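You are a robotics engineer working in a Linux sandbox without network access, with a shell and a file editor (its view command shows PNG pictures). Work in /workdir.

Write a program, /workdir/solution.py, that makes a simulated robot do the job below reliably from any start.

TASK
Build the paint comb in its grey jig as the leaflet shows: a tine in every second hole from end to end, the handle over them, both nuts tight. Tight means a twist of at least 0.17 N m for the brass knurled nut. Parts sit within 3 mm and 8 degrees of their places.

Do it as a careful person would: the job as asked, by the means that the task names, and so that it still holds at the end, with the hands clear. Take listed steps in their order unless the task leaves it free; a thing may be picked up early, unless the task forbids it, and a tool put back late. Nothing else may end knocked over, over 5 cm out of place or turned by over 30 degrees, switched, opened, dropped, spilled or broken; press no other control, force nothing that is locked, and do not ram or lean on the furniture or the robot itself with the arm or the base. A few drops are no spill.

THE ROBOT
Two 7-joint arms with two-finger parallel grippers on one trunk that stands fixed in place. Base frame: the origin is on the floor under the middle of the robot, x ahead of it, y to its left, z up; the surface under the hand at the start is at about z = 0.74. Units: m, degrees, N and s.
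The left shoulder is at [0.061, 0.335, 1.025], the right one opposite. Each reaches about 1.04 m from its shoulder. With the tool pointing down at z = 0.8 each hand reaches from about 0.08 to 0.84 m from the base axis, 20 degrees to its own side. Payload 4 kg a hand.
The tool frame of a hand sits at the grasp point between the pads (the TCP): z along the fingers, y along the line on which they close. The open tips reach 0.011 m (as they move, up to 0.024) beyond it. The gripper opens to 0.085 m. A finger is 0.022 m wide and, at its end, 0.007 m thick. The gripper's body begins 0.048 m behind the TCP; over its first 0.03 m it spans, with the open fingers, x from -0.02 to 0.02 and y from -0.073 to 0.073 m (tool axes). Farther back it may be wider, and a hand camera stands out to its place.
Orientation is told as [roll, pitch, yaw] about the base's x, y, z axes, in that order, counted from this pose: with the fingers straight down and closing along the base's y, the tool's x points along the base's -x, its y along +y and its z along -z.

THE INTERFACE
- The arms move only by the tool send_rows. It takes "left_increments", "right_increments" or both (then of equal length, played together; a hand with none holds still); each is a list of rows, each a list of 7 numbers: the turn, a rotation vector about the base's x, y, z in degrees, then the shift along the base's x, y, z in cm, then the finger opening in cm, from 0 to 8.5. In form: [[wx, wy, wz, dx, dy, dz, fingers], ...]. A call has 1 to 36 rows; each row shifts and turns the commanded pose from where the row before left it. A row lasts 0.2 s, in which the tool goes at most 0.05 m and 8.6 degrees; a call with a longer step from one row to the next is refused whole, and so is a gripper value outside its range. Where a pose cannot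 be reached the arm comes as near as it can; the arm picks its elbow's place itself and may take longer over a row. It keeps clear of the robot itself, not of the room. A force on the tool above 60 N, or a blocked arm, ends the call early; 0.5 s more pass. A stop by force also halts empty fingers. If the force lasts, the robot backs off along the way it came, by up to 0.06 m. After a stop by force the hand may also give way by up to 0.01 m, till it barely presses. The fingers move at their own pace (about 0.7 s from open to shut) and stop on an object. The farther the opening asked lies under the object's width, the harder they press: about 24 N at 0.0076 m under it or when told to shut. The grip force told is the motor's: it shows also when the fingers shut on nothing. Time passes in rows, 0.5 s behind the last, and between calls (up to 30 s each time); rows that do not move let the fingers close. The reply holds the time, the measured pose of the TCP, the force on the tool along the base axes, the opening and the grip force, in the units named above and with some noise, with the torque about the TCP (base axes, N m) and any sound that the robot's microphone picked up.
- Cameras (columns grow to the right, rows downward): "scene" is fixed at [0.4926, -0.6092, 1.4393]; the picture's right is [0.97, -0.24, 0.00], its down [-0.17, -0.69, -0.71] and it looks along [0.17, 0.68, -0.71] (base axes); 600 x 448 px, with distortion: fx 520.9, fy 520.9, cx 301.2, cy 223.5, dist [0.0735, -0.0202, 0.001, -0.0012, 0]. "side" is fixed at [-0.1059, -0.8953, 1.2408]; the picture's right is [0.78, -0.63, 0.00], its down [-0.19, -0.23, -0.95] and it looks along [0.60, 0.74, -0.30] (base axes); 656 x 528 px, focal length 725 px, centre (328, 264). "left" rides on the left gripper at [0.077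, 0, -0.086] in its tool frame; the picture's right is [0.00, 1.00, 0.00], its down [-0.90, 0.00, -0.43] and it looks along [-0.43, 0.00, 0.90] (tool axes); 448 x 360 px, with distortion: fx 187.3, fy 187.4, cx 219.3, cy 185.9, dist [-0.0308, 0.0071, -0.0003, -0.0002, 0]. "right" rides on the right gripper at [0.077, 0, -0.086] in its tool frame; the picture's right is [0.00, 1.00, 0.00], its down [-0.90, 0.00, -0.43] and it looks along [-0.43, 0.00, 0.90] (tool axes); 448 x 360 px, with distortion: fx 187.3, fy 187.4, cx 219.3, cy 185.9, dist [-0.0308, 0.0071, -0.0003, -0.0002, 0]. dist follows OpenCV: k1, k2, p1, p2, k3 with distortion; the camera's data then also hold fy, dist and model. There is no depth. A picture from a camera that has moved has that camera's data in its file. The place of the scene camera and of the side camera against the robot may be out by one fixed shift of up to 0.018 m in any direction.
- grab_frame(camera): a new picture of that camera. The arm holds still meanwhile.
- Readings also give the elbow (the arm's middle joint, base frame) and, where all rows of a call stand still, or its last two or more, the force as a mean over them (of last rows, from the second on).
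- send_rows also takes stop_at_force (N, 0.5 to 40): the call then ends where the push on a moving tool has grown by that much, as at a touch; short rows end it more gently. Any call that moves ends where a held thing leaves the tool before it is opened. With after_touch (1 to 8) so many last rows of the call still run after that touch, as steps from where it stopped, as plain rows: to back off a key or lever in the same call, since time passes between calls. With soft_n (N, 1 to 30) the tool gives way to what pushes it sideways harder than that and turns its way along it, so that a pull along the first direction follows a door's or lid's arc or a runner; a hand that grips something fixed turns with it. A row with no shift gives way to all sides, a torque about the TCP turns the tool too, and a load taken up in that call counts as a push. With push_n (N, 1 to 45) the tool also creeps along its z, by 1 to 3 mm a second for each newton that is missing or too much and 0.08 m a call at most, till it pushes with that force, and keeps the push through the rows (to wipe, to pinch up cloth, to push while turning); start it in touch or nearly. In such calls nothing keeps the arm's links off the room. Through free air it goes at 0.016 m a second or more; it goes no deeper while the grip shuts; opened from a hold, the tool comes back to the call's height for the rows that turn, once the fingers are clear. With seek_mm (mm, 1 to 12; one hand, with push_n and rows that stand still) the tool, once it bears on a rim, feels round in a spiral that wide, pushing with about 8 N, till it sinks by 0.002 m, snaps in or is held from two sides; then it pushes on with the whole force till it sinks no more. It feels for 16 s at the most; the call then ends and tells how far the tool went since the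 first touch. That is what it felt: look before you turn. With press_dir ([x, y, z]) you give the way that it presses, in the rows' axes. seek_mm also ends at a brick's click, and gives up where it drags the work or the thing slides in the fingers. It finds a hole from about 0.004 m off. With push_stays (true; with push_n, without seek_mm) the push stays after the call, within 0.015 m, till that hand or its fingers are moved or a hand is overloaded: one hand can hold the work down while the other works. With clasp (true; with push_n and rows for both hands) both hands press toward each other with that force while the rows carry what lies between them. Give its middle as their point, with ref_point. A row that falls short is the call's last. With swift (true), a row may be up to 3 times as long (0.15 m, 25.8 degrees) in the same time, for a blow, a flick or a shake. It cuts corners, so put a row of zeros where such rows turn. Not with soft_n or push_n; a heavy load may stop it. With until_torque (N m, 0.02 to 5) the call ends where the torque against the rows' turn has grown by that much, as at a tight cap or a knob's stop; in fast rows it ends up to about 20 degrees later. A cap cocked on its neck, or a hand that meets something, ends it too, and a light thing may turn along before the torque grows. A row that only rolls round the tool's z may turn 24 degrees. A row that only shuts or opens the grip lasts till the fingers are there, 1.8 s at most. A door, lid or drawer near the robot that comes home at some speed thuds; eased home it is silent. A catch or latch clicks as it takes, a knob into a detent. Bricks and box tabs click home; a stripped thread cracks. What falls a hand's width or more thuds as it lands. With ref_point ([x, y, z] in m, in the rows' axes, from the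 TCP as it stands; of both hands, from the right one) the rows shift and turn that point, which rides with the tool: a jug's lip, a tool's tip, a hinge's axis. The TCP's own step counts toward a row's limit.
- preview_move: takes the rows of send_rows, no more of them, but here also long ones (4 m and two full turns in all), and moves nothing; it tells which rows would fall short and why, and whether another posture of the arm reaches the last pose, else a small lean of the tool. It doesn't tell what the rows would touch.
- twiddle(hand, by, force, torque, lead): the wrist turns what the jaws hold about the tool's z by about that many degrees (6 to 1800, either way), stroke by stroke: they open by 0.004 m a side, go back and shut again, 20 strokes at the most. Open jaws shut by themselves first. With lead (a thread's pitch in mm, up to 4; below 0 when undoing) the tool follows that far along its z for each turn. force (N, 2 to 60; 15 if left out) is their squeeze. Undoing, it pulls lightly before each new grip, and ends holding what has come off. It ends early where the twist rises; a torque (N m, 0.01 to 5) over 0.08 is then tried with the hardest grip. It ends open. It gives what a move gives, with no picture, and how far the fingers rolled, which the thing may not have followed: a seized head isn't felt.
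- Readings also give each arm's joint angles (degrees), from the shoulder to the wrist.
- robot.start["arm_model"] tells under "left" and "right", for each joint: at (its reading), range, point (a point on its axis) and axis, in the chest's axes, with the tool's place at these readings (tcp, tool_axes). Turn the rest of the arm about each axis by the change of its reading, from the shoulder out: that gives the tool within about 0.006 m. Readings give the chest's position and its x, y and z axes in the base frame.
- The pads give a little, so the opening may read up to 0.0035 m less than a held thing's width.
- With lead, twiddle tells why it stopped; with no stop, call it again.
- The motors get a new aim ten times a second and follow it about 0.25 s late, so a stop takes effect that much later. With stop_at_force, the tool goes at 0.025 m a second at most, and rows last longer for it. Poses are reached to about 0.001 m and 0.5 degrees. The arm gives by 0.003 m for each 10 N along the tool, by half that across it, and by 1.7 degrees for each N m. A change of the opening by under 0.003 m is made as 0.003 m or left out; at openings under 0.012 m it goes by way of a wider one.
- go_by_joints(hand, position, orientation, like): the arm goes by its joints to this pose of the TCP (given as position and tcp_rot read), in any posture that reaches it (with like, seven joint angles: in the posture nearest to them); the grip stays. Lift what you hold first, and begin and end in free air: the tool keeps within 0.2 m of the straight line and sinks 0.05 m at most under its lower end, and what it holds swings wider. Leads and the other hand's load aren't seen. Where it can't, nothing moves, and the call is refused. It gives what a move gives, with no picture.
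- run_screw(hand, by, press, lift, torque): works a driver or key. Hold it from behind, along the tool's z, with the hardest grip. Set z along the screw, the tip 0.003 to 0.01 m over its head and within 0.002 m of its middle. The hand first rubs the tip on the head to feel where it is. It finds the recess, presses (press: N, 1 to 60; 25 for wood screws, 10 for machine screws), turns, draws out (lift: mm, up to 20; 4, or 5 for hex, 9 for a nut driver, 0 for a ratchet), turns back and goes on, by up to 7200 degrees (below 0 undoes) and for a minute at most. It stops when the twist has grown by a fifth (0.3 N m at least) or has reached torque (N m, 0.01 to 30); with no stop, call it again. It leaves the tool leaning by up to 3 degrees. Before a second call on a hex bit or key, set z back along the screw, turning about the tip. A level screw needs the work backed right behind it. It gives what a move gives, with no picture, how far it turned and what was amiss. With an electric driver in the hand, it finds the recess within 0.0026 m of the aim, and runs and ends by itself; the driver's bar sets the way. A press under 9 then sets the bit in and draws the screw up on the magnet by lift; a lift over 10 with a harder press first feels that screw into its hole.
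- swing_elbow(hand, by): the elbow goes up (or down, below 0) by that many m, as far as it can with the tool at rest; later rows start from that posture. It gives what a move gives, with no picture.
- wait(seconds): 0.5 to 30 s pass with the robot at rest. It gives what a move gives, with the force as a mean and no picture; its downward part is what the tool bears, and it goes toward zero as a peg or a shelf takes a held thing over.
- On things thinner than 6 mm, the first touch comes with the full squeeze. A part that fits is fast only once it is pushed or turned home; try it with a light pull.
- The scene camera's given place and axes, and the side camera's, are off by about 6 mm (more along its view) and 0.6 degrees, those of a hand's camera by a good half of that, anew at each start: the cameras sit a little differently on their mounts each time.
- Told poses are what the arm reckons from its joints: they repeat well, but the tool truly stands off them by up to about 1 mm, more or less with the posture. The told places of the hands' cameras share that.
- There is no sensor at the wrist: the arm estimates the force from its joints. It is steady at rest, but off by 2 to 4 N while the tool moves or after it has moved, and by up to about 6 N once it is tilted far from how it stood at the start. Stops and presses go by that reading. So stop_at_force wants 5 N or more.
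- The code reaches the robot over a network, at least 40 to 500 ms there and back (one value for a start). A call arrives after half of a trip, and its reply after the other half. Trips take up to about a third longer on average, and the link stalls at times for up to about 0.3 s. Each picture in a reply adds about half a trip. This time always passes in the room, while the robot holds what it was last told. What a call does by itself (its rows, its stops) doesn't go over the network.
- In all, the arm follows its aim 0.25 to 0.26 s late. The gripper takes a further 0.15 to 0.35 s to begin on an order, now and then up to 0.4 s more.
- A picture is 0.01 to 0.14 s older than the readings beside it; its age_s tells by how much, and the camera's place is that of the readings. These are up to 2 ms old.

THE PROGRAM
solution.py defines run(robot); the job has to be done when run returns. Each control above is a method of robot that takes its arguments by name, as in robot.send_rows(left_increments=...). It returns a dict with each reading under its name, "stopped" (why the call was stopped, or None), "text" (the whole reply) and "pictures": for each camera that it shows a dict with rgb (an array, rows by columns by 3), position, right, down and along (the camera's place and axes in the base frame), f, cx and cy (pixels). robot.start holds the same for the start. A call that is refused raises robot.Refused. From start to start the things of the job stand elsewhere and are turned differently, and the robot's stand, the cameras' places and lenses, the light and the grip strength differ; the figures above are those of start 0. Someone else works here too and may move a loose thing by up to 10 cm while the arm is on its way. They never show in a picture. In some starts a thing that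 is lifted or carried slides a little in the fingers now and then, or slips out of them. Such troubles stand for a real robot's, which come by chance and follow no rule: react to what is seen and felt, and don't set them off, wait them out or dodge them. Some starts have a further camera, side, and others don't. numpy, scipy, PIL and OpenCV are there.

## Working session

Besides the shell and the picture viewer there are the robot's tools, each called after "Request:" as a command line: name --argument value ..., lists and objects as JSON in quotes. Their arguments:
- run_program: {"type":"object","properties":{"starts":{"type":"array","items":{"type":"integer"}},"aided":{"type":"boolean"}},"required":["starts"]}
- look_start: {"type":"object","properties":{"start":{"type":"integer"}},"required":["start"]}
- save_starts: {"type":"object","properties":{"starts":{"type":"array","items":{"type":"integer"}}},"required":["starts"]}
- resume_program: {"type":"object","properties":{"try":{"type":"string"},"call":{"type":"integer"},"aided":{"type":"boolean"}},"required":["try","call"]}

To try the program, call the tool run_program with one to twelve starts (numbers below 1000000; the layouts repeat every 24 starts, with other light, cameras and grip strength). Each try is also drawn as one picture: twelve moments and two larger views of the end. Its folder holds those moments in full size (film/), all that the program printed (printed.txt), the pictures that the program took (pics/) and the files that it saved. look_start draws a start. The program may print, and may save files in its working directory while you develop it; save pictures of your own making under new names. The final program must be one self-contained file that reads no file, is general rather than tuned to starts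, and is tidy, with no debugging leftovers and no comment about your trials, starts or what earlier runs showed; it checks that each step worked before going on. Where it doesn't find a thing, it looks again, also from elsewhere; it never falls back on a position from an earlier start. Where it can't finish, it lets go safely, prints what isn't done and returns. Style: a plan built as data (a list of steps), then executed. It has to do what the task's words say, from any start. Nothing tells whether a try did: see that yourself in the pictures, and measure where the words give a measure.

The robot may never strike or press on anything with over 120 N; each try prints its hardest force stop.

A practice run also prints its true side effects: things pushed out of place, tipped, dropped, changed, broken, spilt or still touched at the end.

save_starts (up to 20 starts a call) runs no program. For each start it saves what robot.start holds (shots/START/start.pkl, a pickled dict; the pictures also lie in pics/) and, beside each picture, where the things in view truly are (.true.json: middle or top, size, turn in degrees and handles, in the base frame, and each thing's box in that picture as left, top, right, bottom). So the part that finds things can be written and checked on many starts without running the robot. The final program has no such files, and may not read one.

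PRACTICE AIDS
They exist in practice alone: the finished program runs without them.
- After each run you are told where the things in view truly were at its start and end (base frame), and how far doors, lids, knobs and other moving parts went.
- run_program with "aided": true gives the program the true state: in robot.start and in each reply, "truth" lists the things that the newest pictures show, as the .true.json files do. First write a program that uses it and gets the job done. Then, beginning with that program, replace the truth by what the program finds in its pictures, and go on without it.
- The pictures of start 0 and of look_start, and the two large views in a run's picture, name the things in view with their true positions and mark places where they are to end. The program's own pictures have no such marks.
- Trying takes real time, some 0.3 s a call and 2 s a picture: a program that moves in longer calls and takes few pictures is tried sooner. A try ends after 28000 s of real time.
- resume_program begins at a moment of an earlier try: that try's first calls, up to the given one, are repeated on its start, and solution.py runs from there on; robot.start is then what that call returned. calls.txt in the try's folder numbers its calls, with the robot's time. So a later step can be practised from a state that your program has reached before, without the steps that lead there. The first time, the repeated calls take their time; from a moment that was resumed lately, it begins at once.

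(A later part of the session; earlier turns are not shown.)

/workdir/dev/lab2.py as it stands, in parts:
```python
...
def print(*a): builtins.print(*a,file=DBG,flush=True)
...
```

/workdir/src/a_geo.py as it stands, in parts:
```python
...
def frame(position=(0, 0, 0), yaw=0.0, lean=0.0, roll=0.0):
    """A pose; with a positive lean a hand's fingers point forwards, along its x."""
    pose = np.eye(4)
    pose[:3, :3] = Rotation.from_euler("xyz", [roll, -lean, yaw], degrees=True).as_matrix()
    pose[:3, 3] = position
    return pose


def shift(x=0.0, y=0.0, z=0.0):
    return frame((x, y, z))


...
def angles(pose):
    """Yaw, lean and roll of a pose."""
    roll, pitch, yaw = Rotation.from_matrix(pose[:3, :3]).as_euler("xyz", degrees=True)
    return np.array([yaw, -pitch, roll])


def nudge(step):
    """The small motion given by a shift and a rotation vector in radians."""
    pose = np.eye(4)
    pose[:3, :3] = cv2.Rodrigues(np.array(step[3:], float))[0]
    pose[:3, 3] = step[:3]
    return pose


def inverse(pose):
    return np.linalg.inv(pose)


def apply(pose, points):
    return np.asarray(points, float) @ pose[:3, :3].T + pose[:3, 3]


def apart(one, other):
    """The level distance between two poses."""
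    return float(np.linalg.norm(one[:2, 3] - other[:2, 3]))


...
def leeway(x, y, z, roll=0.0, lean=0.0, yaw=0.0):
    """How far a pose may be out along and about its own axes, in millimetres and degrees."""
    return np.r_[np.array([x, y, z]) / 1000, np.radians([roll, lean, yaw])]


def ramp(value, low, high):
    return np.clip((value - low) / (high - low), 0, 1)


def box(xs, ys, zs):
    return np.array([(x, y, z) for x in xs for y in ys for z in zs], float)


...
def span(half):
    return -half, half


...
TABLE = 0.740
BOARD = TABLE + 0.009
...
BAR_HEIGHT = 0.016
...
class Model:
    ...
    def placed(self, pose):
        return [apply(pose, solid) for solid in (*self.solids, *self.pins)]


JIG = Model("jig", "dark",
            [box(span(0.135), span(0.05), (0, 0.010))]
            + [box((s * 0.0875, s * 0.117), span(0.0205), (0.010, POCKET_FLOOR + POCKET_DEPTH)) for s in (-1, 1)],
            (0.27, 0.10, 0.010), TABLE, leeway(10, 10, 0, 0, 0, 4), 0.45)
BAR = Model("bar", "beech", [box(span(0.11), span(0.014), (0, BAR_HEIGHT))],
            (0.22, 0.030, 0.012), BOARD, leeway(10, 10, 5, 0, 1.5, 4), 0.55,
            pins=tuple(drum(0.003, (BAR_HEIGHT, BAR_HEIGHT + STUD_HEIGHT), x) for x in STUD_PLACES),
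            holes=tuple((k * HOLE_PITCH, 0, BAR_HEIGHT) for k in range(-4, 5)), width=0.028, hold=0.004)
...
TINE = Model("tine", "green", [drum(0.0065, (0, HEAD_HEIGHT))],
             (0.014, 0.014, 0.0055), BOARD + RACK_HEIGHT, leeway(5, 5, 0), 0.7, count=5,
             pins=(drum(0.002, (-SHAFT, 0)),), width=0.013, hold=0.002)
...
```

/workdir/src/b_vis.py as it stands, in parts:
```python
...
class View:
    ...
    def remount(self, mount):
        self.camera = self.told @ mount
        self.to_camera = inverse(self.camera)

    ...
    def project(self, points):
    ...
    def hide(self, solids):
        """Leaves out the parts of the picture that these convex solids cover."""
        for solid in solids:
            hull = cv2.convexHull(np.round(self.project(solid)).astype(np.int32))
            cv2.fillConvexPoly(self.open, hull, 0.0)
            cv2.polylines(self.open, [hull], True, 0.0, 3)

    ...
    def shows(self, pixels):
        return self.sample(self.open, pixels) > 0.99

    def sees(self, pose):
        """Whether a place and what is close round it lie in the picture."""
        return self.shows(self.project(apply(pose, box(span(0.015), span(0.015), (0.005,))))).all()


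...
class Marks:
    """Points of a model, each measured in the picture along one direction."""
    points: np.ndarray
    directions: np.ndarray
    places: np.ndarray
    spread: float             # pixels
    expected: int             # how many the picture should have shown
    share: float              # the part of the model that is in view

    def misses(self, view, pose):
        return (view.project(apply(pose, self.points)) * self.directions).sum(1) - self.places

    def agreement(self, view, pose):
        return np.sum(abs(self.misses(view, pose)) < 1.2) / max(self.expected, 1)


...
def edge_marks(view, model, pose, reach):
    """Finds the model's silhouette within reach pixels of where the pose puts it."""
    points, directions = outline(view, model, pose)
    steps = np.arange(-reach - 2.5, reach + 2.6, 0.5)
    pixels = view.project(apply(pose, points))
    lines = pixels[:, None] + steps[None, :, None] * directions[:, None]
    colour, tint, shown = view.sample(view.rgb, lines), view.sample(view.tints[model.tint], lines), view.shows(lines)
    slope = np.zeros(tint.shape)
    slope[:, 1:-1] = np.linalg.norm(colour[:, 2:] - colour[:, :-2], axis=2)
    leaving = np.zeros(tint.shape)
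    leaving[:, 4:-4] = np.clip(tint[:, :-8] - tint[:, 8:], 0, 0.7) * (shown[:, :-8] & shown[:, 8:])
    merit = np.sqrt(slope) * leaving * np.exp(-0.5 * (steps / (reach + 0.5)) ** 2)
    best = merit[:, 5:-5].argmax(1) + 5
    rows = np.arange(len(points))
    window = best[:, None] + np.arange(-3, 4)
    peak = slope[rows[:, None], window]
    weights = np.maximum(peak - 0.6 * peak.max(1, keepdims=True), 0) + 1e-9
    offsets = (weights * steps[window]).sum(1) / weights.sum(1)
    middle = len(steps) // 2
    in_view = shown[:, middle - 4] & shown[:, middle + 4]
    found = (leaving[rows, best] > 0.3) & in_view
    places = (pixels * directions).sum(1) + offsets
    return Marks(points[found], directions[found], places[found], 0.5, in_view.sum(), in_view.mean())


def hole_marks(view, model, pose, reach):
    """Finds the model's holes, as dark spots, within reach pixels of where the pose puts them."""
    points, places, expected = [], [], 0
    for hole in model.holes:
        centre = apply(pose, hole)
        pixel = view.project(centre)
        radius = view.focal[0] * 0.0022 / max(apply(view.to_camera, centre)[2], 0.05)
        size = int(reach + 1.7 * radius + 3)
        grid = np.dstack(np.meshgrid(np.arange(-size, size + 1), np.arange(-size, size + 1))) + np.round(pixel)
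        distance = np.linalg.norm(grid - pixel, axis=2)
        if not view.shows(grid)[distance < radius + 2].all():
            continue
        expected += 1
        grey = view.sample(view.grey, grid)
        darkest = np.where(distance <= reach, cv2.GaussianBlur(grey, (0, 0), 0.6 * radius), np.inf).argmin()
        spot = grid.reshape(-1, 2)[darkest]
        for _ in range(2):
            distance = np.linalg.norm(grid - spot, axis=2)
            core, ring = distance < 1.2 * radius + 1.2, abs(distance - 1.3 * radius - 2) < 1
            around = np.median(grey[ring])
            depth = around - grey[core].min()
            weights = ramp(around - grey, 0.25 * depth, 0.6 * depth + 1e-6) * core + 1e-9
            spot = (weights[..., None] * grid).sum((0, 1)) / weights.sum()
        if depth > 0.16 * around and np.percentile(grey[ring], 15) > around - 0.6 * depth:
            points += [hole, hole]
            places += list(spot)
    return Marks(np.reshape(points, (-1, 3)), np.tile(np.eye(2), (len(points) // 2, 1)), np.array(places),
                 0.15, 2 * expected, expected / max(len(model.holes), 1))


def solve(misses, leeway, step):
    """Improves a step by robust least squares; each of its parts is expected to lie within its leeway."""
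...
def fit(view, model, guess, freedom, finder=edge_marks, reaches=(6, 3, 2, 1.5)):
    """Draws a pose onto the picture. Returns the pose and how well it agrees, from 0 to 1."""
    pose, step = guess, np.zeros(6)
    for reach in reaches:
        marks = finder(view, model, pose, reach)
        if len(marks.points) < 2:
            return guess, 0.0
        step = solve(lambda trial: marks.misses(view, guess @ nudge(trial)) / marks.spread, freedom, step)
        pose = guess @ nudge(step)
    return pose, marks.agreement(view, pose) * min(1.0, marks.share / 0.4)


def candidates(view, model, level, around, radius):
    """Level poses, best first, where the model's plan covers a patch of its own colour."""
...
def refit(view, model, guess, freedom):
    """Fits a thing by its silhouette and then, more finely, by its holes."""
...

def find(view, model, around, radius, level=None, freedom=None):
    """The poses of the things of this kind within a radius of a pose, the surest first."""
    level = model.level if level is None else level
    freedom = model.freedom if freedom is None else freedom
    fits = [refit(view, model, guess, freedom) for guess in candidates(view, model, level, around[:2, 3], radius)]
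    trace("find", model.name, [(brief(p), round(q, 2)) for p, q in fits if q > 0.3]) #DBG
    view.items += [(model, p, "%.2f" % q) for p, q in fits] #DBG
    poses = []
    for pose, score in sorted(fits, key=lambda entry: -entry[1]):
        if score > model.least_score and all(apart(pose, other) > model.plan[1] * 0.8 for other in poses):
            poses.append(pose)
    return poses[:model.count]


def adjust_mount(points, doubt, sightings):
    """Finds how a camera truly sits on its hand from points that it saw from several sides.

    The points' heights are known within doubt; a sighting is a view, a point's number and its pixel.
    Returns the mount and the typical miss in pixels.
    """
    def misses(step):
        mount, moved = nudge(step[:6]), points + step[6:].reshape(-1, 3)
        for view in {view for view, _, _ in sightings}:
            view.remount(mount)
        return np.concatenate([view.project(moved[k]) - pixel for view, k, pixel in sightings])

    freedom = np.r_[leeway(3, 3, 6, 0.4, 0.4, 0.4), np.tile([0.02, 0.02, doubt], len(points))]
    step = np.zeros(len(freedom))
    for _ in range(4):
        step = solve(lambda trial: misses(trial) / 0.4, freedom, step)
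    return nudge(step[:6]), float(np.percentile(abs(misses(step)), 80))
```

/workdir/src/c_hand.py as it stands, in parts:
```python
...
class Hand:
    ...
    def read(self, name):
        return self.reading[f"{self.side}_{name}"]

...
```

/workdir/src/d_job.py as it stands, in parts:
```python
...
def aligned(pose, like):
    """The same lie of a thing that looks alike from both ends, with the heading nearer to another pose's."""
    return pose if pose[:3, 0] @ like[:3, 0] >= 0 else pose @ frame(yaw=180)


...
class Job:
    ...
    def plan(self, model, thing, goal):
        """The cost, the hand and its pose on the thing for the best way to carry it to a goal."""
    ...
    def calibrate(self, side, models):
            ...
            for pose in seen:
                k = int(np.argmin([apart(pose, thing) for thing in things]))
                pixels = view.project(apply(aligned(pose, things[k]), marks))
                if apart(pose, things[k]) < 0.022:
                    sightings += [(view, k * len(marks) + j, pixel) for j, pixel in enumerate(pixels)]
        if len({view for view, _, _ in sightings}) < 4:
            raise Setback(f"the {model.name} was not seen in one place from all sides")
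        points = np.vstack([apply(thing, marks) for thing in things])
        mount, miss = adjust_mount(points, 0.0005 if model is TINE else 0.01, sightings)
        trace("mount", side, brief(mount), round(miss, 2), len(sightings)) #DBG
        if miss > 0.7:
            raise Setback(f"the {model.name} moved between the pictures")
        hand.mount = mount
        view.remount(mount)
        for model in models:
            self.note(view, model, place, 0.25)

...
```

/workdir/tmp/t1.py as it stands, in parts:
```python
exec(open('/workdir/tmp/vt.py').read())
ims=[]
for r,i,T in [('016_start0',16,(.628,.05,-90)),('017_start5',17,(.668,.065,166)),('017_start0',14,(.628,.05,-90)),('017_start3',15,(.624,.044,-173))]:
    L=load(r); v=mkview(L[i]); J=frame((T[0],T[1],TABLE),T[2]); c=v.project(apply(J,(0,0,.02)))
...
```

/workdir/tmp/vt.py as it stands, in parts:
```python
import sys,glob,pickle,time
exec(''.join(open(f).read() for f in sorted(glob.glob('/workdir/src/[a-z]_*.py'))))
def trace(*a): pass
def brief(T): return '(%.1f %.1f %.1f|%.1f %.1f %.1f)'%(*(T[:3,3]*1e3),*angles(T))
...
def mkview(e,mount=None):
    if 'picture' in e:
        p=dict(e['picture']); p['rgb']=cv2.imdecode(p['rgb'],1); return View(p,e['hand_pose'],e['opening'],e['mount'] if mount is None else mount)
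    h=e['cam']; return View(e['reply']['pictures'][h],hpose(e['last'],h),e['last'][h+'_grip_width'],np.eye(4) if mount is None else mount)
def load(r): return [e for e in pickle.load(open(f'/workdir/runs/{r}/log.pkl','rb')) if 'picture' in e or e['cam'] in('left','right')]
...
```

View /workdir/tmp/a.png

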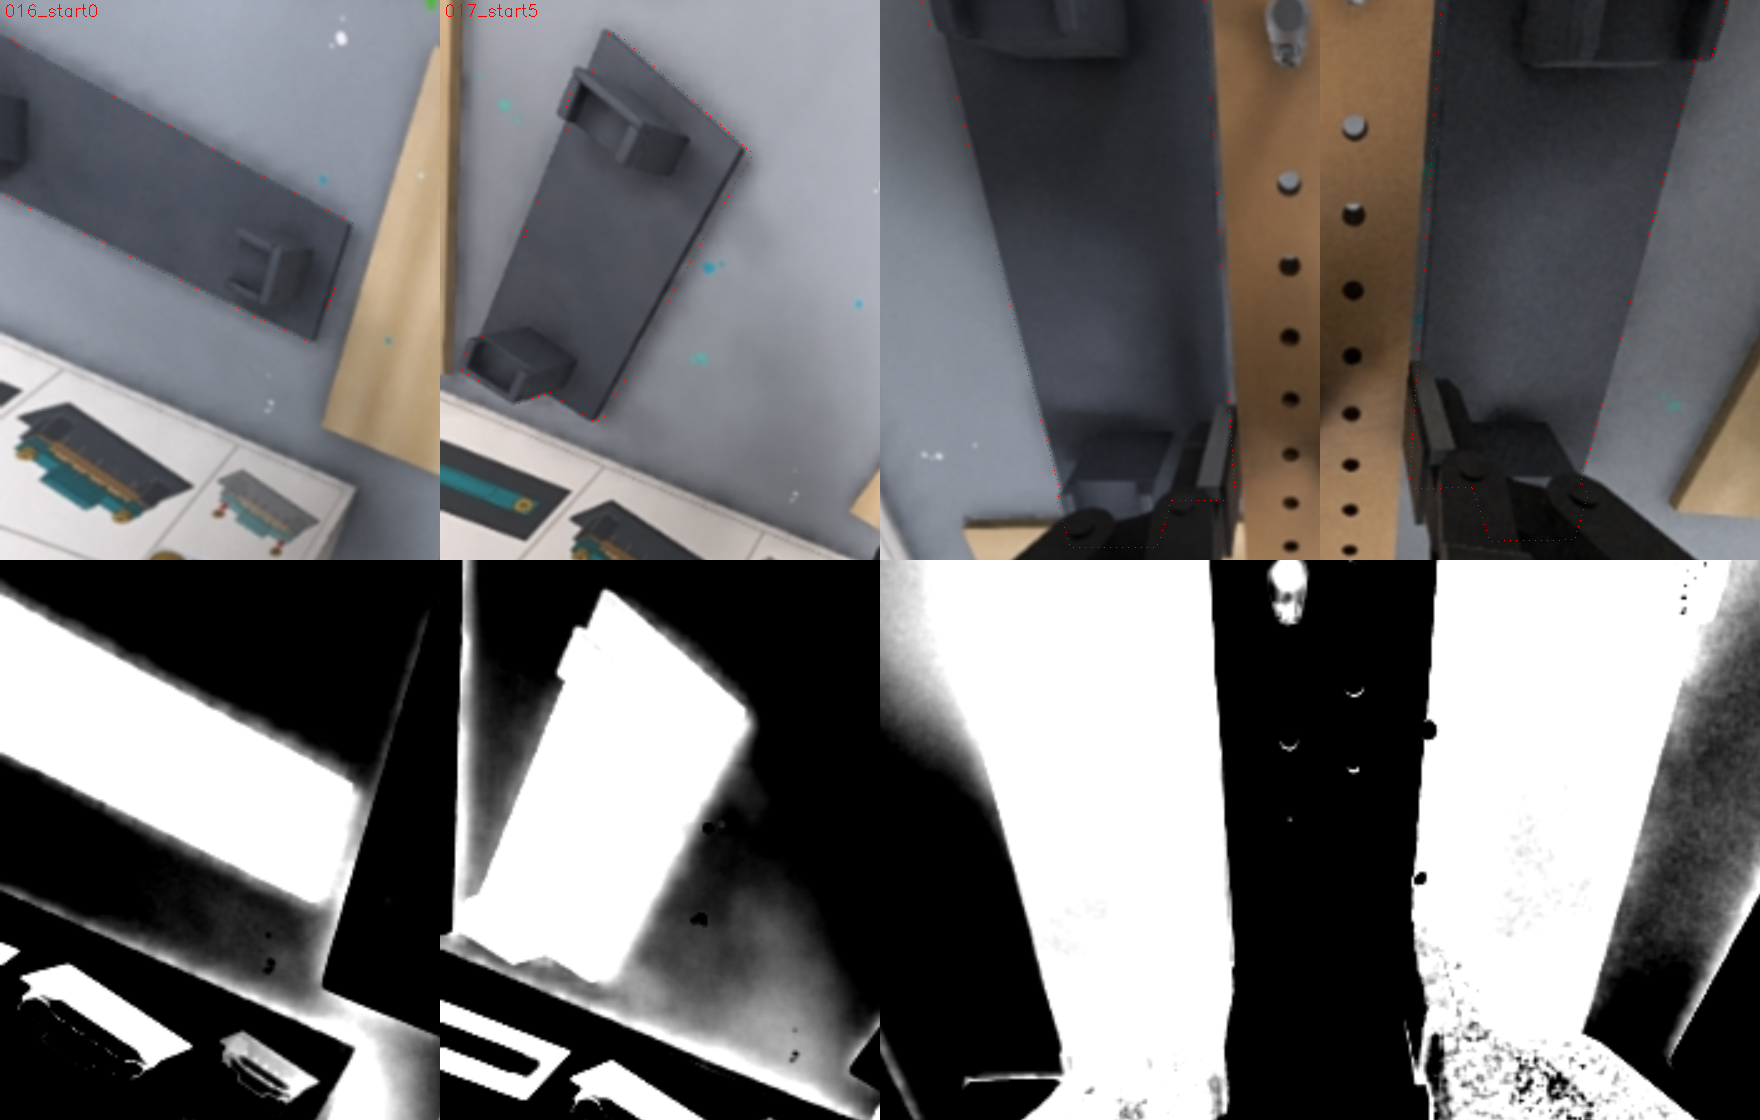

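```bash
cd /workdir && cat > tmp/ed.py <<'E'
def sub(f,a,b):
    f='/workdir/src/'+{'a':'a_geo','b':'b_vis','c':'c_hand','d':'d_job','e':'e_plan'}.get(f,f)+'.py'
    s=open(f).read(); assert s.count(a)==1,(f,a,s.count(a)); open(f,'w').write(s.replace(a,b))
E
python - <<'E'
exec(open('/workdir/tmp/ed.py').read())
sub('b','''    expected: int             # how many the picture should have shown
    share: float              # the part of the model that is in view
''','''    worth: np.ndarray         # what each mark adds to the proof of the sides, and of the ends
''')
sub('b','''        return np.sum(abs(self.misses(view, pose)) < 1.2) / max(self.expected, 1)
''','''        sides, ends = self.worth[abs(self.misses(view, pose)) < 1.2].sum(0)
        return sides * (0.4 + 0.6 * ends)
''')
sub('b','''    leaving[:, 4:-4] = np.clip(tint[:, :-8] - tint[:, 8:], 0, 0.7) * (shown[:, :-8] & shown[:, 8:])
''','''    drop = tint[:, :-8] - tint[:, 8:]
    if model.tint == "dark":  # shadows are dark as well, but they have no sharp edge
        light = np.log(colour.mean(2) + 4)
        drop = ramp(tint[:, :-8], 0.3, 0.8) * (light[:, 8:] - light[:, :-8]) / 0.45
    leaving[:, 4:-4] = np.clip(drop, 0, 0.7) * (shown[:, :-8] & shown[:, 8:])
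''')
sub('b','''    return Marks(points[found], directions[found], places[found], 0.5, in_view.sum(), in_view.mean())
''','''    lengthwise = view.project(apply(pose, points + (0.001, 0, 0))) - pixels
    at_end = abs((lengthwise * directions).sum(1)) > 0.6 * np.linalg.norm(lengthwise, axis=1)
    groups = np.c_[~at_end, at_end] | model.is_round
    worth = groups / np.maximum(groups[in_view].sum(0), np.maximum(groups.sum(0) * (0.4, 0.25), 1))
    if model.is_round:
        worth[:, 1] = 1 / max(found.sum(), 1)
    return Marks(points[found], directions[found], places[found], 0.5, worth[found])
''')
sub('b','''                 0.15, 2 * expected, expected / max(len(model.holes), 1))''','''                 0.15, np.full((len(points), 2), 0.5 / max(expected, 3)))''')
sub('b','''marks.agreement(view, pose) * min(1.0, marks.share / 0.4)''','''marks.agreement(view, pose)''')
sub('b','''    fits = [refit(view, model, guess, freedom) for guess in candidates(view, model, level, around[:2, 3], radius)]
''','''    fits = [refit(view, model, guess, freedom) for guess in guesses]
    if model.count > 1 or not any(score > 0.8 for _, score in fits):
        fits += [refit(view, model, guess @ shift(along), freedom)
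                 for guess in candidates(view, model, level, around[:2, 3], radius)
                 for along in ((0,) if model.is_round else (0, -0.015, 0.015))]
''')
sub('b','''level=None, freedom=None):
    """The poses''','''level=None, freedom=None, guesses=()):
    """The poses''')
E
cat > tmp/t2.py <<'E'
exec(open('/workdir/tmp/vt.py').read())
for r in ['016_start0','016_start1','017_start0','017_start1','017_start3','017_start5']:
    L=load(r); t=[t for e in L for t in (e['truth'] or []) if 'jig' in t['name']][0]; J=frame((*t['centre'][:2],TABLE),t['yaw'])
    print(r); seen=set()
    for i,e in enumerate(L[5:26],5):
        key=tuple(np.round(e['hand_pose'][:3,3]/.02))
        if key in seen: continue
        seen.add(key); v=mkview(e,L[-1]['mount'])
        for m,T,q in e['items']:
            if m=='bar' and e['opening']<.03: v.hide(BAR.placed(T))
        if not v.sees(J) and v.shows(v.project(apply(J,box(span(.1),span(.03),(.01,))))).sum()<2: continue
        t0=time.time(); find(v,JIG,J@shift(.02,.03),.3); dt=time.time()-t0
        its=sorted(v.items,key=lambda x:-float(x[2])); good=[x for x in its if apart(x[1],J)<.005]; bad=[x for x in its if apart(x[1],J)>=.005]
        f=lambda l: (brief(inverse(J)@aligned(l[0][1],J)).replace(' 0.0|','|')[:-10]+' '+l[0][2]) if l else '-'
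        print('  ',i,'z%.2f'%e['hand_pose'][2,3],'w%.0f'%(e['opening']*1e3),f(good),' bad',f(bad),'%.1fs'%dt)
E
python tmp/t2.py
```

```text
016_start0
   5 z1.05 w85 (1.2 -0.7|-0.0 1.00  bad (-20.0 -0.7|-0.0 0.80 0.2s
   6 z1.05 w85 (1.2 -0.6|0.0 1.00  bad (-19.9 -0.6|0.0 0.77 0.2s
   7 z0.90 w85 (0.1 -1.1|-0.8 0.33  bad (52.1 291.4|-24.4 0.34 0.2s
   8 z0.93 w85 (0.8 -0.8|0.0 1.00  bad (-21.0 -0.8|0.1 0.77 0.2s
   10 z0.94 w85 (1.1 -1.0|-0.1 0.89  bad (48.6 -1.2|-0.1 0.44 0.2s
   11 z0.87 w42 (1.1 0.5|-0.6 0.50  bad (51.8 -0.6|-0.9 0.43 0.2s
   12 z0.77 w42 -  bad (-102.1 -68.8|-87.7 0.23 0.2s
   16 z1.05 w28 -  bad (-20.0 -0.5|0.0 0.88 0.1s
016_start1
   5 z1.05 w85 (-1.2 -0.3|-0.1 1.00  bad (61.7 -0.4|-0.1 0.34 0.1s
   6 z1.05 w85 (-1.2 -0.4|-0.1 1.00  bad (63.7 -0.6|-0.2 0.36 0.2s
   8 z0.93 w85 (1.0 -0.7|-0.1 1.00  bad (67.3 -0.8|-0.2 0.56 0.1s
   10 z0.94 w85 (0.9 -0.6|-0.2 0.86  bad (72.6 -1.1|-0.5 0.41 0.2s
   25 z1.05 w28 (-0.9 -0.3|-0.1 1.00  bad (63.9 -0.5|-0.1 0.37 0.2s
017_start0
   5 z1.05 w85 (1.7 -0.6|-0.0 1.00  bad (-19.5 -0.6|0.0 0.83 0.2s
   7 z0.90 w85 -  bad (52.7 293.0|-24.2 0.32 0.2s
   8 z0.93 w85 -  bad (-21.2 -0.9|-0.0 0.80 0.2s
   9 z0.89 w85 (1.3 0.9|-0.8 0.51  bad (56.6 0.9|-0.9 0.32 0.2s
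   10 z0.94 w85 (1.0 -1.2|-0.2 0.96  bad (-70.9 -1.0|-0.2 0.33 0.2s
   11 z0.87 w42 (1.6 0.3|-0.8 0.50  bad (52.5 -0.7|-1.0 0.38 0.2s
   12 z0.78 w42 -  bad (-20.7 -8.7|-5.5 0.12 0.2s
   14 z0.87 w28 (-0.3 -1.4|-0.2 0.85  bad (-11.0 -1.3|-0.3 0.56 0.2s
   15 z0.87 w28 (-2.8 -0.9|0.2 0.79  bad (-27.1 -0.8|-0.3 0.40 0.1s
   16 z0.87 w28 (3.6 -1.1|-0.1 0.43  bad (-5.9 -1.1|-0.1 0.75 0.2s
   17 z1.00 w28 -  bad (38.9 -0.1|0.6 0.60 0.2s
   19 z0.87 w28 -  bad (-7.9 -1.4|-0.1 0.66 0.2s
   20 z0.87 w28 (-2.1 -0.9|0.2 0.83  bad (-14.6 -1.0|-0.1 0.39 0.2s
   25 z1.00 w28 -  bad (38.7 0.0|0.4 0.67 0.2s
017_start1
   5 z1.05 w85 (-0.9 0.7|0.1 1.00  bad (62.9 0.8|0.1 0.36 0.2s
   8 z0.93 w85 (1.8 0.2|-0.0 1.00  bad (68.6 0.1|-0.1 0.52 0.2s
   10 z0.94 w85 (1.9 0.5|0.1 0.94  bad (73.0 -8.0|-5.9 0.30 0.2s
   11 z0.87 w42 (2.2 -0.9|-0.0 0.33  bad (-31.2 -1.0|-0.1 0.17 0.1s
   14 z0.87 w28 (-1.3 1.1|0.0 0.95  bad (-49.9 1.1|0.1 0.53 0.1s
   15 z1.00 w28 -  bad (47.7 1.5|0.7 0.46 0.1s
   16 z1.05 w28 (-0.7 0.8|0.1 1.00  bad (68.0 0.9|0.0 0.34 0.2s
   17 z0.87 w28 (-1.0 1.4|0.0 0.94  bad (-50.2 1.1|-1.9 0.43 0.2s
017_start3
   5 z1.05 w85 -  bad (-20.9 2.5|-0.3 0.45 0.2s
   7 z1.05 w85 (-0.5 0.4|-0.4 0.94  bad (79.7 -0.2|-0.4 0.27 0.2s
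   9 z0.93 w85 (-2.0 -1.9|0.3 0.61  bad (25.8 0.1|1.9 0.27 0.1s
   10 z0.89 w85 (-1.5 4.0|-0.9 0.75  bad (-4.8 4.3|-0.7 0.60 0.2s
   11 z0.94 w85 -  bad (-37.2 3.7|-0.8 0.42 0.1s
   15 z0.87 w28 (-3.1 0.4|-0.1 0.75  bad (48.0 0.3|-0.4 0.52 0.2s
   16 z0.87 w28 -  bad (-41.8 0.4|-0.0 0.34 0.2s
   17 z1.00 w28 -  bad (-22.2 0.6|-0.4 0.55 0.2s
   20 z0.87 w28 -  bad (48.5 0.3|0.2 0.48 0.2s
   21 z0.87 w28 -  bad (-22.4 0.7|0.0 0.34 0.1s
   22 z1.00 w28 -  bad (-19.8 0.5|-0.4 0.52 0.1s
   23 z1.05 w28 -  bad (-35.3 2.8|-0.3 0.39 0.2s
017_start5
   5 z1.05 w85 (-1.3 3.4|0.3 1.00  bad (-115.0 -57.9|-75.9 0.19 0.1s
   8 z0.93 w85 -  bad (0.0 5.4|-0.0 0.77 0.1s
   9 z0.89 w85 (0.2 -0.5|-0.1 0.43  bad (19.5 -0.5|0.2 0.29 0.1s
   10 z0.94 w85 -  bad (-3.5 6.0|0.4 1.00 0.2s
   11 z0.87 w42 (0.3 2.5|-0.1 0.46  bad (21.1 2.2|-0.0 0.26 0.2s
   14 z0.87 w28 -  bad (-7.0 2.2|0.5 0.35 0.2s
   15 z0.87 w28 -  bad (-28.2 0.9|1.3 0.24 0.1s
   16 z1.00 w28 -  bad (-34.0 49.9|14.0 0.32 0.1s
   17 z1.05 w28 (-1.4 3.5|0.3 0.97  bad (-118.6 -44.4|-75.8 0.19 0.1s
   18 z0.87 w28 (-1.0 2.1|0.4 0.96  bad (-35.0 2.4|-0.1 0.32 0.2s
   20 z1.05 w85 (-1.4 3.4|0.3 0.87  bad (21.2 3.8|0.4 0.31 0.1s
   21 z0.87 w43 -  bad (27.3 2.7|0.3 0.22 0.2s
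   22 z0.78 w43 -  bad (-100.6 18.0|-72.5 0.02 0.1s
   24 z0.87 w29 -  bad (-22.8 1.7|0.9 0.19 0.2s
```

```bash
cd /workdir && python - <<'E'
exec(open('/workdir/tmp/ed.py').read())
s=open('src/b_vis.py').read(); i=s.index('def adjust_mount'); 
s=s[:i]+'''def adjust_mount(model, things, sightings):
    """Finds how a camera truly sits on its hand from things of known height that it saw from several sides.

    A sighting is a view, the number of a thing and the pose that fits it in that view.
    Returns the mount and the typical miss in pixels.
    """
    def misses(step):
        for view in {view for view, _, _ in sightings}:
            view.remount(nudge(step[:6]))
        poses = [thing @ nudge(part) for thing, part in zip(things, step[6:].reshape(-1, 6))]
        return np.concatenate([seen.misses(view, poses[k]) for seen, (view, k, _) in zip(marks, sightings)])

    marks = [edge_marks(view, model, pose, 2) for view, _, pose in sightings]
    freedom = np.r_[leeway(3, 3, 6, 0.4, 0.4, 0.4), np.tile(leeway(20, 20, 0.3, 0, 0, 5), len(things))]
    step = np.zeros(len(freedom))
    for _ in range(4):
        step = solve(lambda trial: misses(trial) / 1.5, freedom, step)
    return nudge(step[:6]), float(np.percentile(abs(misses(step)), 75))


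'''
open('src/b_vis.py','w').write(s)
E
cat > tmp/t2.py <<'E'
exec(open('/workdir/tmp/vt.py').read())
def cal(L,idx,model,around,fr):
    things=None; S=[]
    for i in idx:
        v=mkview(L[i],np.eye(4)); seen=find(v,model,around,.25,freedom=fr); things=things or seen
        for p in seen:
            k=int(np.argmin([apart(p,t) for t in things]))
            if apart(p,things[k])<.022: S.append((v,k,aligned(p,things[k])))
    return adjust_mount(model,things,S),len(S)
for r in ['016_start0','016_start1','017_start0','017_start1','017_start3','017_start5']:
    L=load(r); t=[t for e in L for t in (e['truth'] or []) if 'jig' in t['name']][0]; J=frame((*t['centre'][:2],TABLE),t['yaw'])
    idx=[i for i in range(5,len(L)) if L[i]['opening']>.04][:9]
    (m,miss),n=cal(L,idx,JIG,J,leeway(10,10,6,1,1,4)); print(r,'L old',brief(L[-1]['mount']),'new',brief(m),round(miss,2),n)
    for mm in (L[-1]['mount'],m):
        out=[]
        for i in range(7,13):
            v=mkview(L[i],mm); b=[x for x in L[i]['items'] if x[0]=='bar' and float(x[2])>.85]
            if b: p,q=refit(v,BAR,b[0][1],BAR.freedom); out.append(p[:3,3]*1e3)
        print('     bar',np.mean(out,0),np.std(out,0),end='')
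    (m,miss),n=cal(L,range(1,5),TINE,L[3]['hand_pose'],TINE.freedom); print('\n     R old',os.popen(f"grep -m1 'mount right' runs/{r}/debug.txt").read().strip()[20:] if (os:=__import__('os')) else 0,'new',brief(m),round(miss,2),n)
E
python tmp/t2.py
```

```text
016_start0 L old (-0.1 -0.6 -5.5|-0.0 -0.3 -0.1) new (1.5 -3.8 0.3|0.2 0.1 -0.4) 0.83 7
     bar [577.48 227.57 747.83] [0.31 0.25 0.48]     bar [577.84 227.44 741.74] [1.04 1.46 0.66]
     R old  (-1.4 3.0 -8.9|-0.2 -0.0 -0.1) 0.21 20 new (-1.3 3.3 -10.8|-0.1 0.0 -0.1) 0.4 16
016_start1 L old (0.6 1.9 5.6|0.1 -0.0 -0.2) new (4.7 5.3 9.7|-0.5 0.7 0.5) 0.59 6
     bar [661.47 423.22 748.64] [0.09 0.19 0.32]     bar [660.95 422.93 746.01] [1.26 1.98 0.69]
     R old  (-1.6 -0.9 -1.0|-0.0 0.0 -0.4) 0.16 20 new (-1.5 -0.3 -4.2|-0.0 0.1 -0.4) 0.58 20
017_start0 L old (0.2 -0.1 -6.2|0.0 -0.2 -0.0) new (1.5 -5.6 0.8|0.2 0.0 -0.7) 0.85 6
     bar [577.5  227.66 748.54] [0.21 0.15 0.73]     bar [578.09 227.47 740.76] [0.85 1.57 0.99]
     R old  (-1.0 2.4 -8.4|-0.2 0.0 -0.2) 0.17 20 new (-0.8 2.8 -10.4|-0.2 0.1 -0.2) 0.37 20
017_start1 L old (0.1 2.4 3.9|-0.1 -0.2 -0.2) new (2.9 5.6 7.0|0.1 0.6 0.5) 0.44 5
     bar [661.3  423.16 750.12] [0.14 0.18 0.3 ]     bar [660.91 423.24 748.26] [0.92 1.14 0.61]
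     R old  (-1.8 -0.9 -0.9|-0.0 -0.0 -0.4) 0.14 20 new (-1.7 -0.3 -4.1|-0.1 0.0 -0.4) 0.58 20
017_start3 L old (-1.9 -0.1 -0.1|-0.1 -0.0 0.0) new (9.5 -11.8 3.7|2.7 1.9 -0.9) 0.98 6
     bar [611.92 321.54 749.25] [0.12 0.06 0.45]     bar [614.25 320.35 741.77] [5.56 5.73 1.44]
     R old  (0.8 1.6 5.0|-0.2 -0.0 0.2) 0.18 20 new (0.9 2.1 2.5|-0.2 0.0 0.2) 0.55 20
017_start5 L old (0.4 0.3 -1.1|-0.0 -0.3 0.0) new (4.7 1.2 1.1|0.1 -0.1 0.3) 0.71 6
     bar [631.68 347.26 751.41] [0.43 0.34 0.48]     bar [631.51 346.26 749.69] [2.33 2.23 0.41]
     R old  (-2.0 2.0 0.8|-0.1 -0.0 -0.2) 0.21 20 new (-2.0 2.7 -2.4|-0.1 0.0 -0.2) 0.6 20
```

```bash
cd /workdir && python - <<'E'
exec(open('/workdir/tmp/ed.py').read())
s=open('src/b_vis.py').read(); i=s.index('def adjust_mount'); 
s=s[:i]+'''def adjust_mount(points, doubt, sightings):
    """Finds how a camera truly sits on its hand from points that it saw from several sides.

    The points' heights are known within doubt; a sighting is a view, a point's number and its pixel.
    Returns the mount, the points as they were found and the typical miss in pixels.
    """
    def misses(step):
        mount, moved = nudge(step[:6]), points + step[6:].reshape(-1, 3)
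        for view in {view for view, _, _ in sightings}:
            view.remount(mount)
        return np.concatenate([view.project(moved[k]) - pixel for view, k, pixel in sightings])

    freedom = np.r_[leeway(3, 3, 6, 0.4, 0.4, 0.4), np.tile([0.02, 0.02, doubt], len(points))]
    step = np.zeros(len(freedom))
    for _ in range(4):
        step = solve(lambda trial: misses(trial) / 0.4, freedom, step)
    return nudge(step[:6]), points + step[6:].reshape(-1, 3), float(np.percentile(abs(misses(step)), 80))


'''
open('src/b_vis.py','w').write(s)
sub('d','''        mount, miss = adjust_mount(points, 0.0005 if model is TINE else 0.01, sightings)
''','''        mount, points, miss = adjust_mount(points, 0.01, sightings)
        levels = points[:, 2] - marks[0][2]
        level = min((TABLE, BOARD, model.level), key=lambda level: abs(level - levels.mean()))
        if np.all(abs(levels - level) < 0.004):
            points[:, 2] = level + marks[0][2]
            mount, _, miss = adjust_mount(points, 0.0005, sightings)
''')
E
cat > tmp/t2.py <<'E'
exec(open('/workdir/tmp/vt.py').read())
def cal(L,idx,model,around):
    things=None; S=[]
    marks = [(0, 0, model.plan[2])] if model.is_round else [(x, 0, BAR_HEIGHT) for x in (-0.07, 0, 0.07)]
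    for i in idx:
        v=mkview(L[i],np.eye(4)); seen=find(v,model,around,.2); things=things or seen
        for p in seen:
            k=int(np.argmin([apart(p,t) for t in things]))
            if apart(p,things[k])<.022: S+=[(v,k*len(marks)+j,px) for j,px in enumerate(v.project(apply(aligned(p,things[k]),marks)))]
    P=np.vstack([apply(t,marks) for t in things]); m,P,miss=adjust_mount(P,.01,S); print('   free',model.name,brief(m),(P[:,2]-marks[0][2])*1e3,round(miss,2),end='')
    P[:,2]=model.level+marks[0][2]; m,P,miss=adjust_mount(P,.0005,S); print(' fixed',brief(m),round(miss,2)); return m
for r in ['016_start0','016_start1','017_start0','017_start1','017_start3','017_start5']:
    L=load(r); t=[t for e in L for t in (e['truth'] or []) if 'jig' in t['name']][0]; J=frame((*t['centre'][:2],TABLE),t['yaw']); print(r)
    cal(L,range(1,5),TINE,L[3]['hand_pose'])
    o=1 if r=='017_start3' else 0
    m=cal(L,range(7+o,11+o),BAR,L[9+o]['hand_pose'])
    for i in (5,8+o,10+o,14+o):
        v=mkview(L[i],m)
        if i>=14: v.hide(BAR.placed([x for x in L[i]['items'] if x[0]=='bar'][0][1]))
        p,q=refit(v,JIG,J,JIG.freedom); print('  ',brief(inverse(J)@p)[:-10],round(q,2),end='')
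    print()
E
python tmp/t2.py
```

```text
016_start0
   free tine (-1.5 1.5 -7.8|-0.1 -0.1 -0.3) [797.87 797.86 798.09 797.64] 0.14 fixed (-1.5 2.7 -8.8|-0.1 -0.1 -0.1) 0.21
   free bar (-0.1 -0.6 -5.4|-0.0 -0.3 -0.1) [749.34 749.37 748.6 ] 0.14 fixed (-0.1 -0.7 -5.5|-0.0 -0.3 -0.1) 0.15
   (1.1 -0.7 0.0|-0.0 1.0   (0.8 -0.8 0.0|0.0 1.0   (1.1 -1.0 0.0|-0.1 0.92   (-21.4 -0.4 0.0|0.2 0.36
016_start1
   free tine (-1.7 -0.4 -1.5|-0.0 0.0 -0.3) [799.76 799.36 799.44 799.39 799.69] 0.14 fixed (-1.6 -0.9 -1.0|-0.0 0.0 -0.4) 0.16
   free bar (0.6 1.9 5.6|0.1 -0.0 -0.2) [749.3  749.52 749.54] 0.07 fixed (0.5 1.5 5.5|0.1 -0.0 -0.3) 0.09
   (-1.5 -0.2 0.0|-0.1 1.0   (0.9 -0.6 0.0|-0.1 1.0   (1.0 -0.5 0.0|-0.1 0.85   (-0.6 0.5 0.0|-0.1 0.38
017_start0
   free tine (-1.1 1.8 -7.9|-0.3 0.0 -0.3) [798.26 798.42 798.51 798.37 798.66] 0.15 fixed (-1.0 2.4 -8.5|-0.2 0.0 -0.2) 0.19
   free bar (0.2 -0.2 -6.1|0.0 -0.2 -0.0) [749.1  749.3  748.58] 0.07 fixed (0.2 -0.2 -6.2|0.0 -0.2 -0.1) 0.1
   (1.7 -0.6 0.0|-0.0 1.0   (0.7 -0.9 0.0|-0.0 1.0   (1.0 -1.2 0.0|-0.1 0.95   (-1.0 -1.4 0.0|-0.2 0.41
017_start1
   free tine (-1.9 -0.7 -1.1|-0.0 -0.0 -0.3) [799.5  799.21 799.03 799.03 799.67] 0.12 fixed (-1.8 -0.9 -0.9|-0.1 -0.0 -0.4) 0.14
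   free bar (0.1 2.4 3.9|-0.1 -0.2 -0.2) [749.68 749.71 749.81] 0.09 fixed (-0.0 1.7 3.8|-0.1 -0.2 -0.3) 0.09
   (-1.2 0.8 0.0|0.1 1.0   (1.7 0.2 0.0|0.0 1.0   (1.9 0.5 0.0|0.1 0.93   (-1.2 1.0 0.0|-0.0 0.96
017_start3
   free tine (0.8 0.5 5.8|-0.2 -0.0 0.0) [797.79 797.97 797.78 798.04 798.1 ] 0.12 fixed (0.8 1.6 5.1|-0.2 -0.0 0.2) 0.18
   free bar (-1.9 -0.1 -0.1|-0.1 -0.0 0.0) [749.08 749.19 749.22] 0.11 fixed (-1.9 -0.3 -0.2|-0.1 -0.0 -0.0) 0.1
   (-1.3 2.1 0.0|-0.2 1.0   (-1.2 3.5 0.0|-0.4 0.75   (-1.2 3.2 0.0|-0.4 0.99   (-1.2 0.4 0.0|-0.1 0.64
017_start5
   free tine (-2.1 0.8 1.7|-0.1 -0.0 -0.4) [797.91 797.7  797.87 798.15 798.2 ] 0.15 fixed (-2.0 2.0 0.8|-0.1 -0.0 -0.2) 0.22
   free bar (0.4 0.3 -1.1|-0.0 -0.3 0.0) [749.67 749.83 749.84] 0.16 fixed (0.3 -0.5 -1.1|-0.0 -0.4 -0.1) 0.16
   (-1.4 3.0 0.0|0.3 1.0   (-0.1 5.0 0.0|0.0 0.72   (-4.1 6.4 0.0|0.3 1.0   (-1.4 2.2 0.0|0.5 0.98
```

```bash
cd /workdir && python - <<'E'
exec(open('/workdir/tmp/ed.py').read())
s=open('src/b_vis.py').read(); i=s.index('def adjust_mount'); 
s=s[:i]+'''def adjust_mount(things, freedom, points, sightings):
    """Finds how a camera truly sits on its hand from things that it saw from several sides.

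    A sighting is a view, a thing's number and the pixels of these points of it.
    Returns the mount, the things as they were found and the typical miss in pixels.
    """
    def placed(step):
        return [thing @ nudge(part) for thing, part in zip(things, step[6:].reshape(-1, 6))]

    def misses(step):
        poses = placed(step)
        for view in {view for view, _, _ in sightings}:
            view.remount(nudge(step[:6]))
        return np.ravel([view.project(apply(poses[k], points)) - pixels for view, k, pixels in sightings])

    freedom = np.r_[leeway(3, 3, 6, 0.4, 0.4, 0.4), np.tile(freedom, len(things))]
    step = np.zeros(len(freedom))
    for _ in range(4):
        step = solve(lambda trial: misses(trial) / 0.3, freedom, step)
    return nudge(step[:6]), placed(step), float(np.percentile(abs(misses(step)), 80))


'''
open('src/b_vis.py','w').write(s)
E
cat > tmp/t2.py <<'E'
exec(open('/workdir/tmp/vt.py').read())
def cal(L,idx,model,around):
    things=None; S=[]
    marks = [(0, 0, model.plan[2])] if model.is_round else [(x, 0, BAR_HEIGHT) for x in (-0.07, 0, 0.07)]
    for i in idx:
        v=mkview(L[i],np.eye(4)); seen=find(v,model,around,.2); things=things or seen
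        for p in seen:
            k=int(np.argmin([apart(p,t) for t in things]))
            if apart(p,things[k])<.022: S+=[(v,k,v.project(apply(aligned(p,things[k]),marks)))]
    m,P,miss=adjust_mount(things,leeway(20,20,10,0,2,5),marks,S); print('   free',model.name,brief(m),brief(P[0]),round(miss,2),end='')
    P=[frame((*p[:2,3],model.level),angles(p)[0]) for p in P]; m,P,miss=adjust_mount(P,leeway(20,20,.5,0,.2,5),marks,S); print(' fixed',brief(m),round(miss,2)); return m
for r in ['016_start0','016_start1','017_start0','017_start1','017_start3','017_start5']:
    L=load(r); t=[t for e in L for t in (e['truth'] or []) if 'jig' in t['name']][0]; J=frame((*t['centre'][:2],TABLE),t['yaw']); print(r)
    o=1 if r=='017_start3' else 0
    m=cal(L,range(7+o,11+o),BAR,L[9+o]['hand_pose'])
    for i in (5,8+o,10+o,14+o):
        v=mkview(L[i],m)
        if i>=14: v.hide(BAR.placed([x for x in L[i]['items'] if x[0]=='bar'][0][1]))
        p,q=refit(v,JIG,J,JIG.freedom); print('  ',brief(inverse(J)@p)[:-10],round(q,2),end='')
    print('\n   bar',*[brief(refit(mkview(L[i],m),BAR,[x for x in L[i]['items'] if x[0]=='bar' and float(x[2])>.85][0][1],BAR.freedom)[0])[:-5] for i in range(7+o,12+o)])
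p=L[7]['picture']; print({k:v for k,v in p.items() if k!='rgb'})
E
python tmp/t2.py
```

```text
016_start0
   free bar (-0.2 -1.0 -6.9|-0.1 -0.3 -0.3) (577.4 227.5 748.9|7.4 -0.2 -0.0) 0.15 fixed (-0.2 -0.9 -7.0|-0.0 -0.3 -0.2) 0.15
   (1.5 -0.2 0.0|0.0 1.0   (0.9 -0.7 0.0|0.0 1.0   (1.4 -0.6 0.0|-0.0 0.98   (-12.5 -0.4 0.0|0.2 0.35
   bar (577.2 227.4 749.4|7.5 -0.7  (577.7 227.6 748.8|7.5 1.4 (577.4 227.5 749.5|7.4 0.1 (577.5 227.6 748.4|7.6 1.0 (577.5 227.8 749.7|7.3 0.1
016_start1
   free bar (0.6 1.7 5.0|0.1 -0.0 -0.2) (661.4 423.1 749.2|166.8 0.1 0.0) 0.1 fixed (0.6 1.5 5.1|0.1 -0.0 -0.3) 0.1
   (-1.1 -0.1 0.0|-0.1 1.0   (1.1 -0.8 0.0|-0.1 1.0   (1.2 -0.5 0.0|-0.1 0.86   (-1.2 0.5 0.0|-0.1 0.38
   bar (661.5 423.2 749.0|167.1 0.5 (661.5 423.1 748.8|166.8 -0.1  (661.5 423.2 749.7|166.9 -0.2  (661.4 423.2 748.7|166.9 -0.6  (661.6 423.4 749.1|166.8 -0.1
017_start0
   free bar (0.1 -0.3 -6.9|-0.0 -0.2 -0.1) (577.4 227.8 748.9|7.3 -0.2 -0.0) 0.11 fixed (0.1 -0.2 -7.0|-0.0 -0.2 -0.1) 0.11
   (1.9 -0.3 0.0|-0.0 1.0   (0.7 -0.9 0.0|-0.1 1.0   (1.2 -0.9 0.0|-0.1 0.98   (0.1 -0.9 0.0|-0.2 0.89
   bar (577.1 227.5 749.8|7.5 -0.7  (577.6 227.7 748.4|7.5 1.3 (577.9 228.0 750.3|7.4 0.9 (577.5 227.7 748.5|7.4 0.7 (577.4 227.4 749.2|7.2 -0.1
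017_start1
   free bar (-0.1 2.6 4.3|-0.1 -0.2 -0.1) (661.3 423.1 749.8|167.1 0.0 0.0) 0.08 fixed (-0.2 1.8 4.6|-0.1 -0.2 -0.3) 0.11
   (-1.8 0.7 0.0|0.1 1.0   (1.5 0.4 0.0|0.1 1.0   (1.5 0.7 0.0|0.1 0.91   (-1.6 0.6 0.0|0.1 0.95
   bar (661.2 423.1 749.6|167.2 0.1 (661.5 423.1 748.9|167.1 -0.0  (661.4 423.2 749.4|167.1 0.1 (661.4 423.0 749.1|167.2 -0.9  (661.4 423.4 749.8|167.0 -0.0 
017_start3
   free bar (-2.1 -0.0 -0.1|-0.2 -0.1 0.0) (611.8 321.5 749.2|168.6 -0.0 -0.0) 0.1 fixed (-2.1 -0.2 -0.1|-0.2 -0.1 -0.0) 0.09
   (-1.5 1.9 0.0|-0.1 1.0   (-1.3 3.6 0.0|-0.3 0.74   (-1.4 3.1 0.0|-0.5 0.97   (-1.2 0.4 0.0|-0.1 0.65
   bar (611.7 321.5 749.1|168.7 0.2  (612.0 321.5 748.7|168.7 -0.8 (611.9 321.6 749.5|168.7 -0.2 (612.0 321.4 748.6|168.8 -1.9 (612.0 321.5 749.8|168.7 -0.4
017_start5
   free bar (0.1 0.8 0.2|-0.1 -0.4 0.2) (631.6 347.3 750.1|172.4 -0.0 -0.0) 0.15 fixed (0.0 -0.3 0.6|-0.1 -0.4 0.0) 0.19
   (-1.0 1.5 0.0|0.3 0.98   (-0.4 4.3 0.0|-0.0 0.72   (-2.5 4.4 0.0|0.5 1.0   (-0.6 1.2 0.0|0.6 0.96
   bar (631.5 347.4 749.5|172.5 0.2  (631.8 347.2 749.7|172.4 -0.2 (631.9 347.6 750.0|172.4 -0.2 (631.7 347.0 748.9|172.5 -1.3 (631.9 347.2 750.2|172.3 -0.1
{'position': array([0.58, 0.26, 0.95]), 'right': array([-0.83,  0.56, -0.  ]), 'down': array([0.39, 0.58, 0.71]), 'along': array([ 0.4 ,  0.59, -0.7 ]), 'f': 187.3, 'cx': 219.3, 'cy': 185.9, 'fy': 187.4, 'dist': array([-0.03,  0.01, -0.  , -0.  ,  0.  ]), 'model': 'radial', 'age_s': 0.046}
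```

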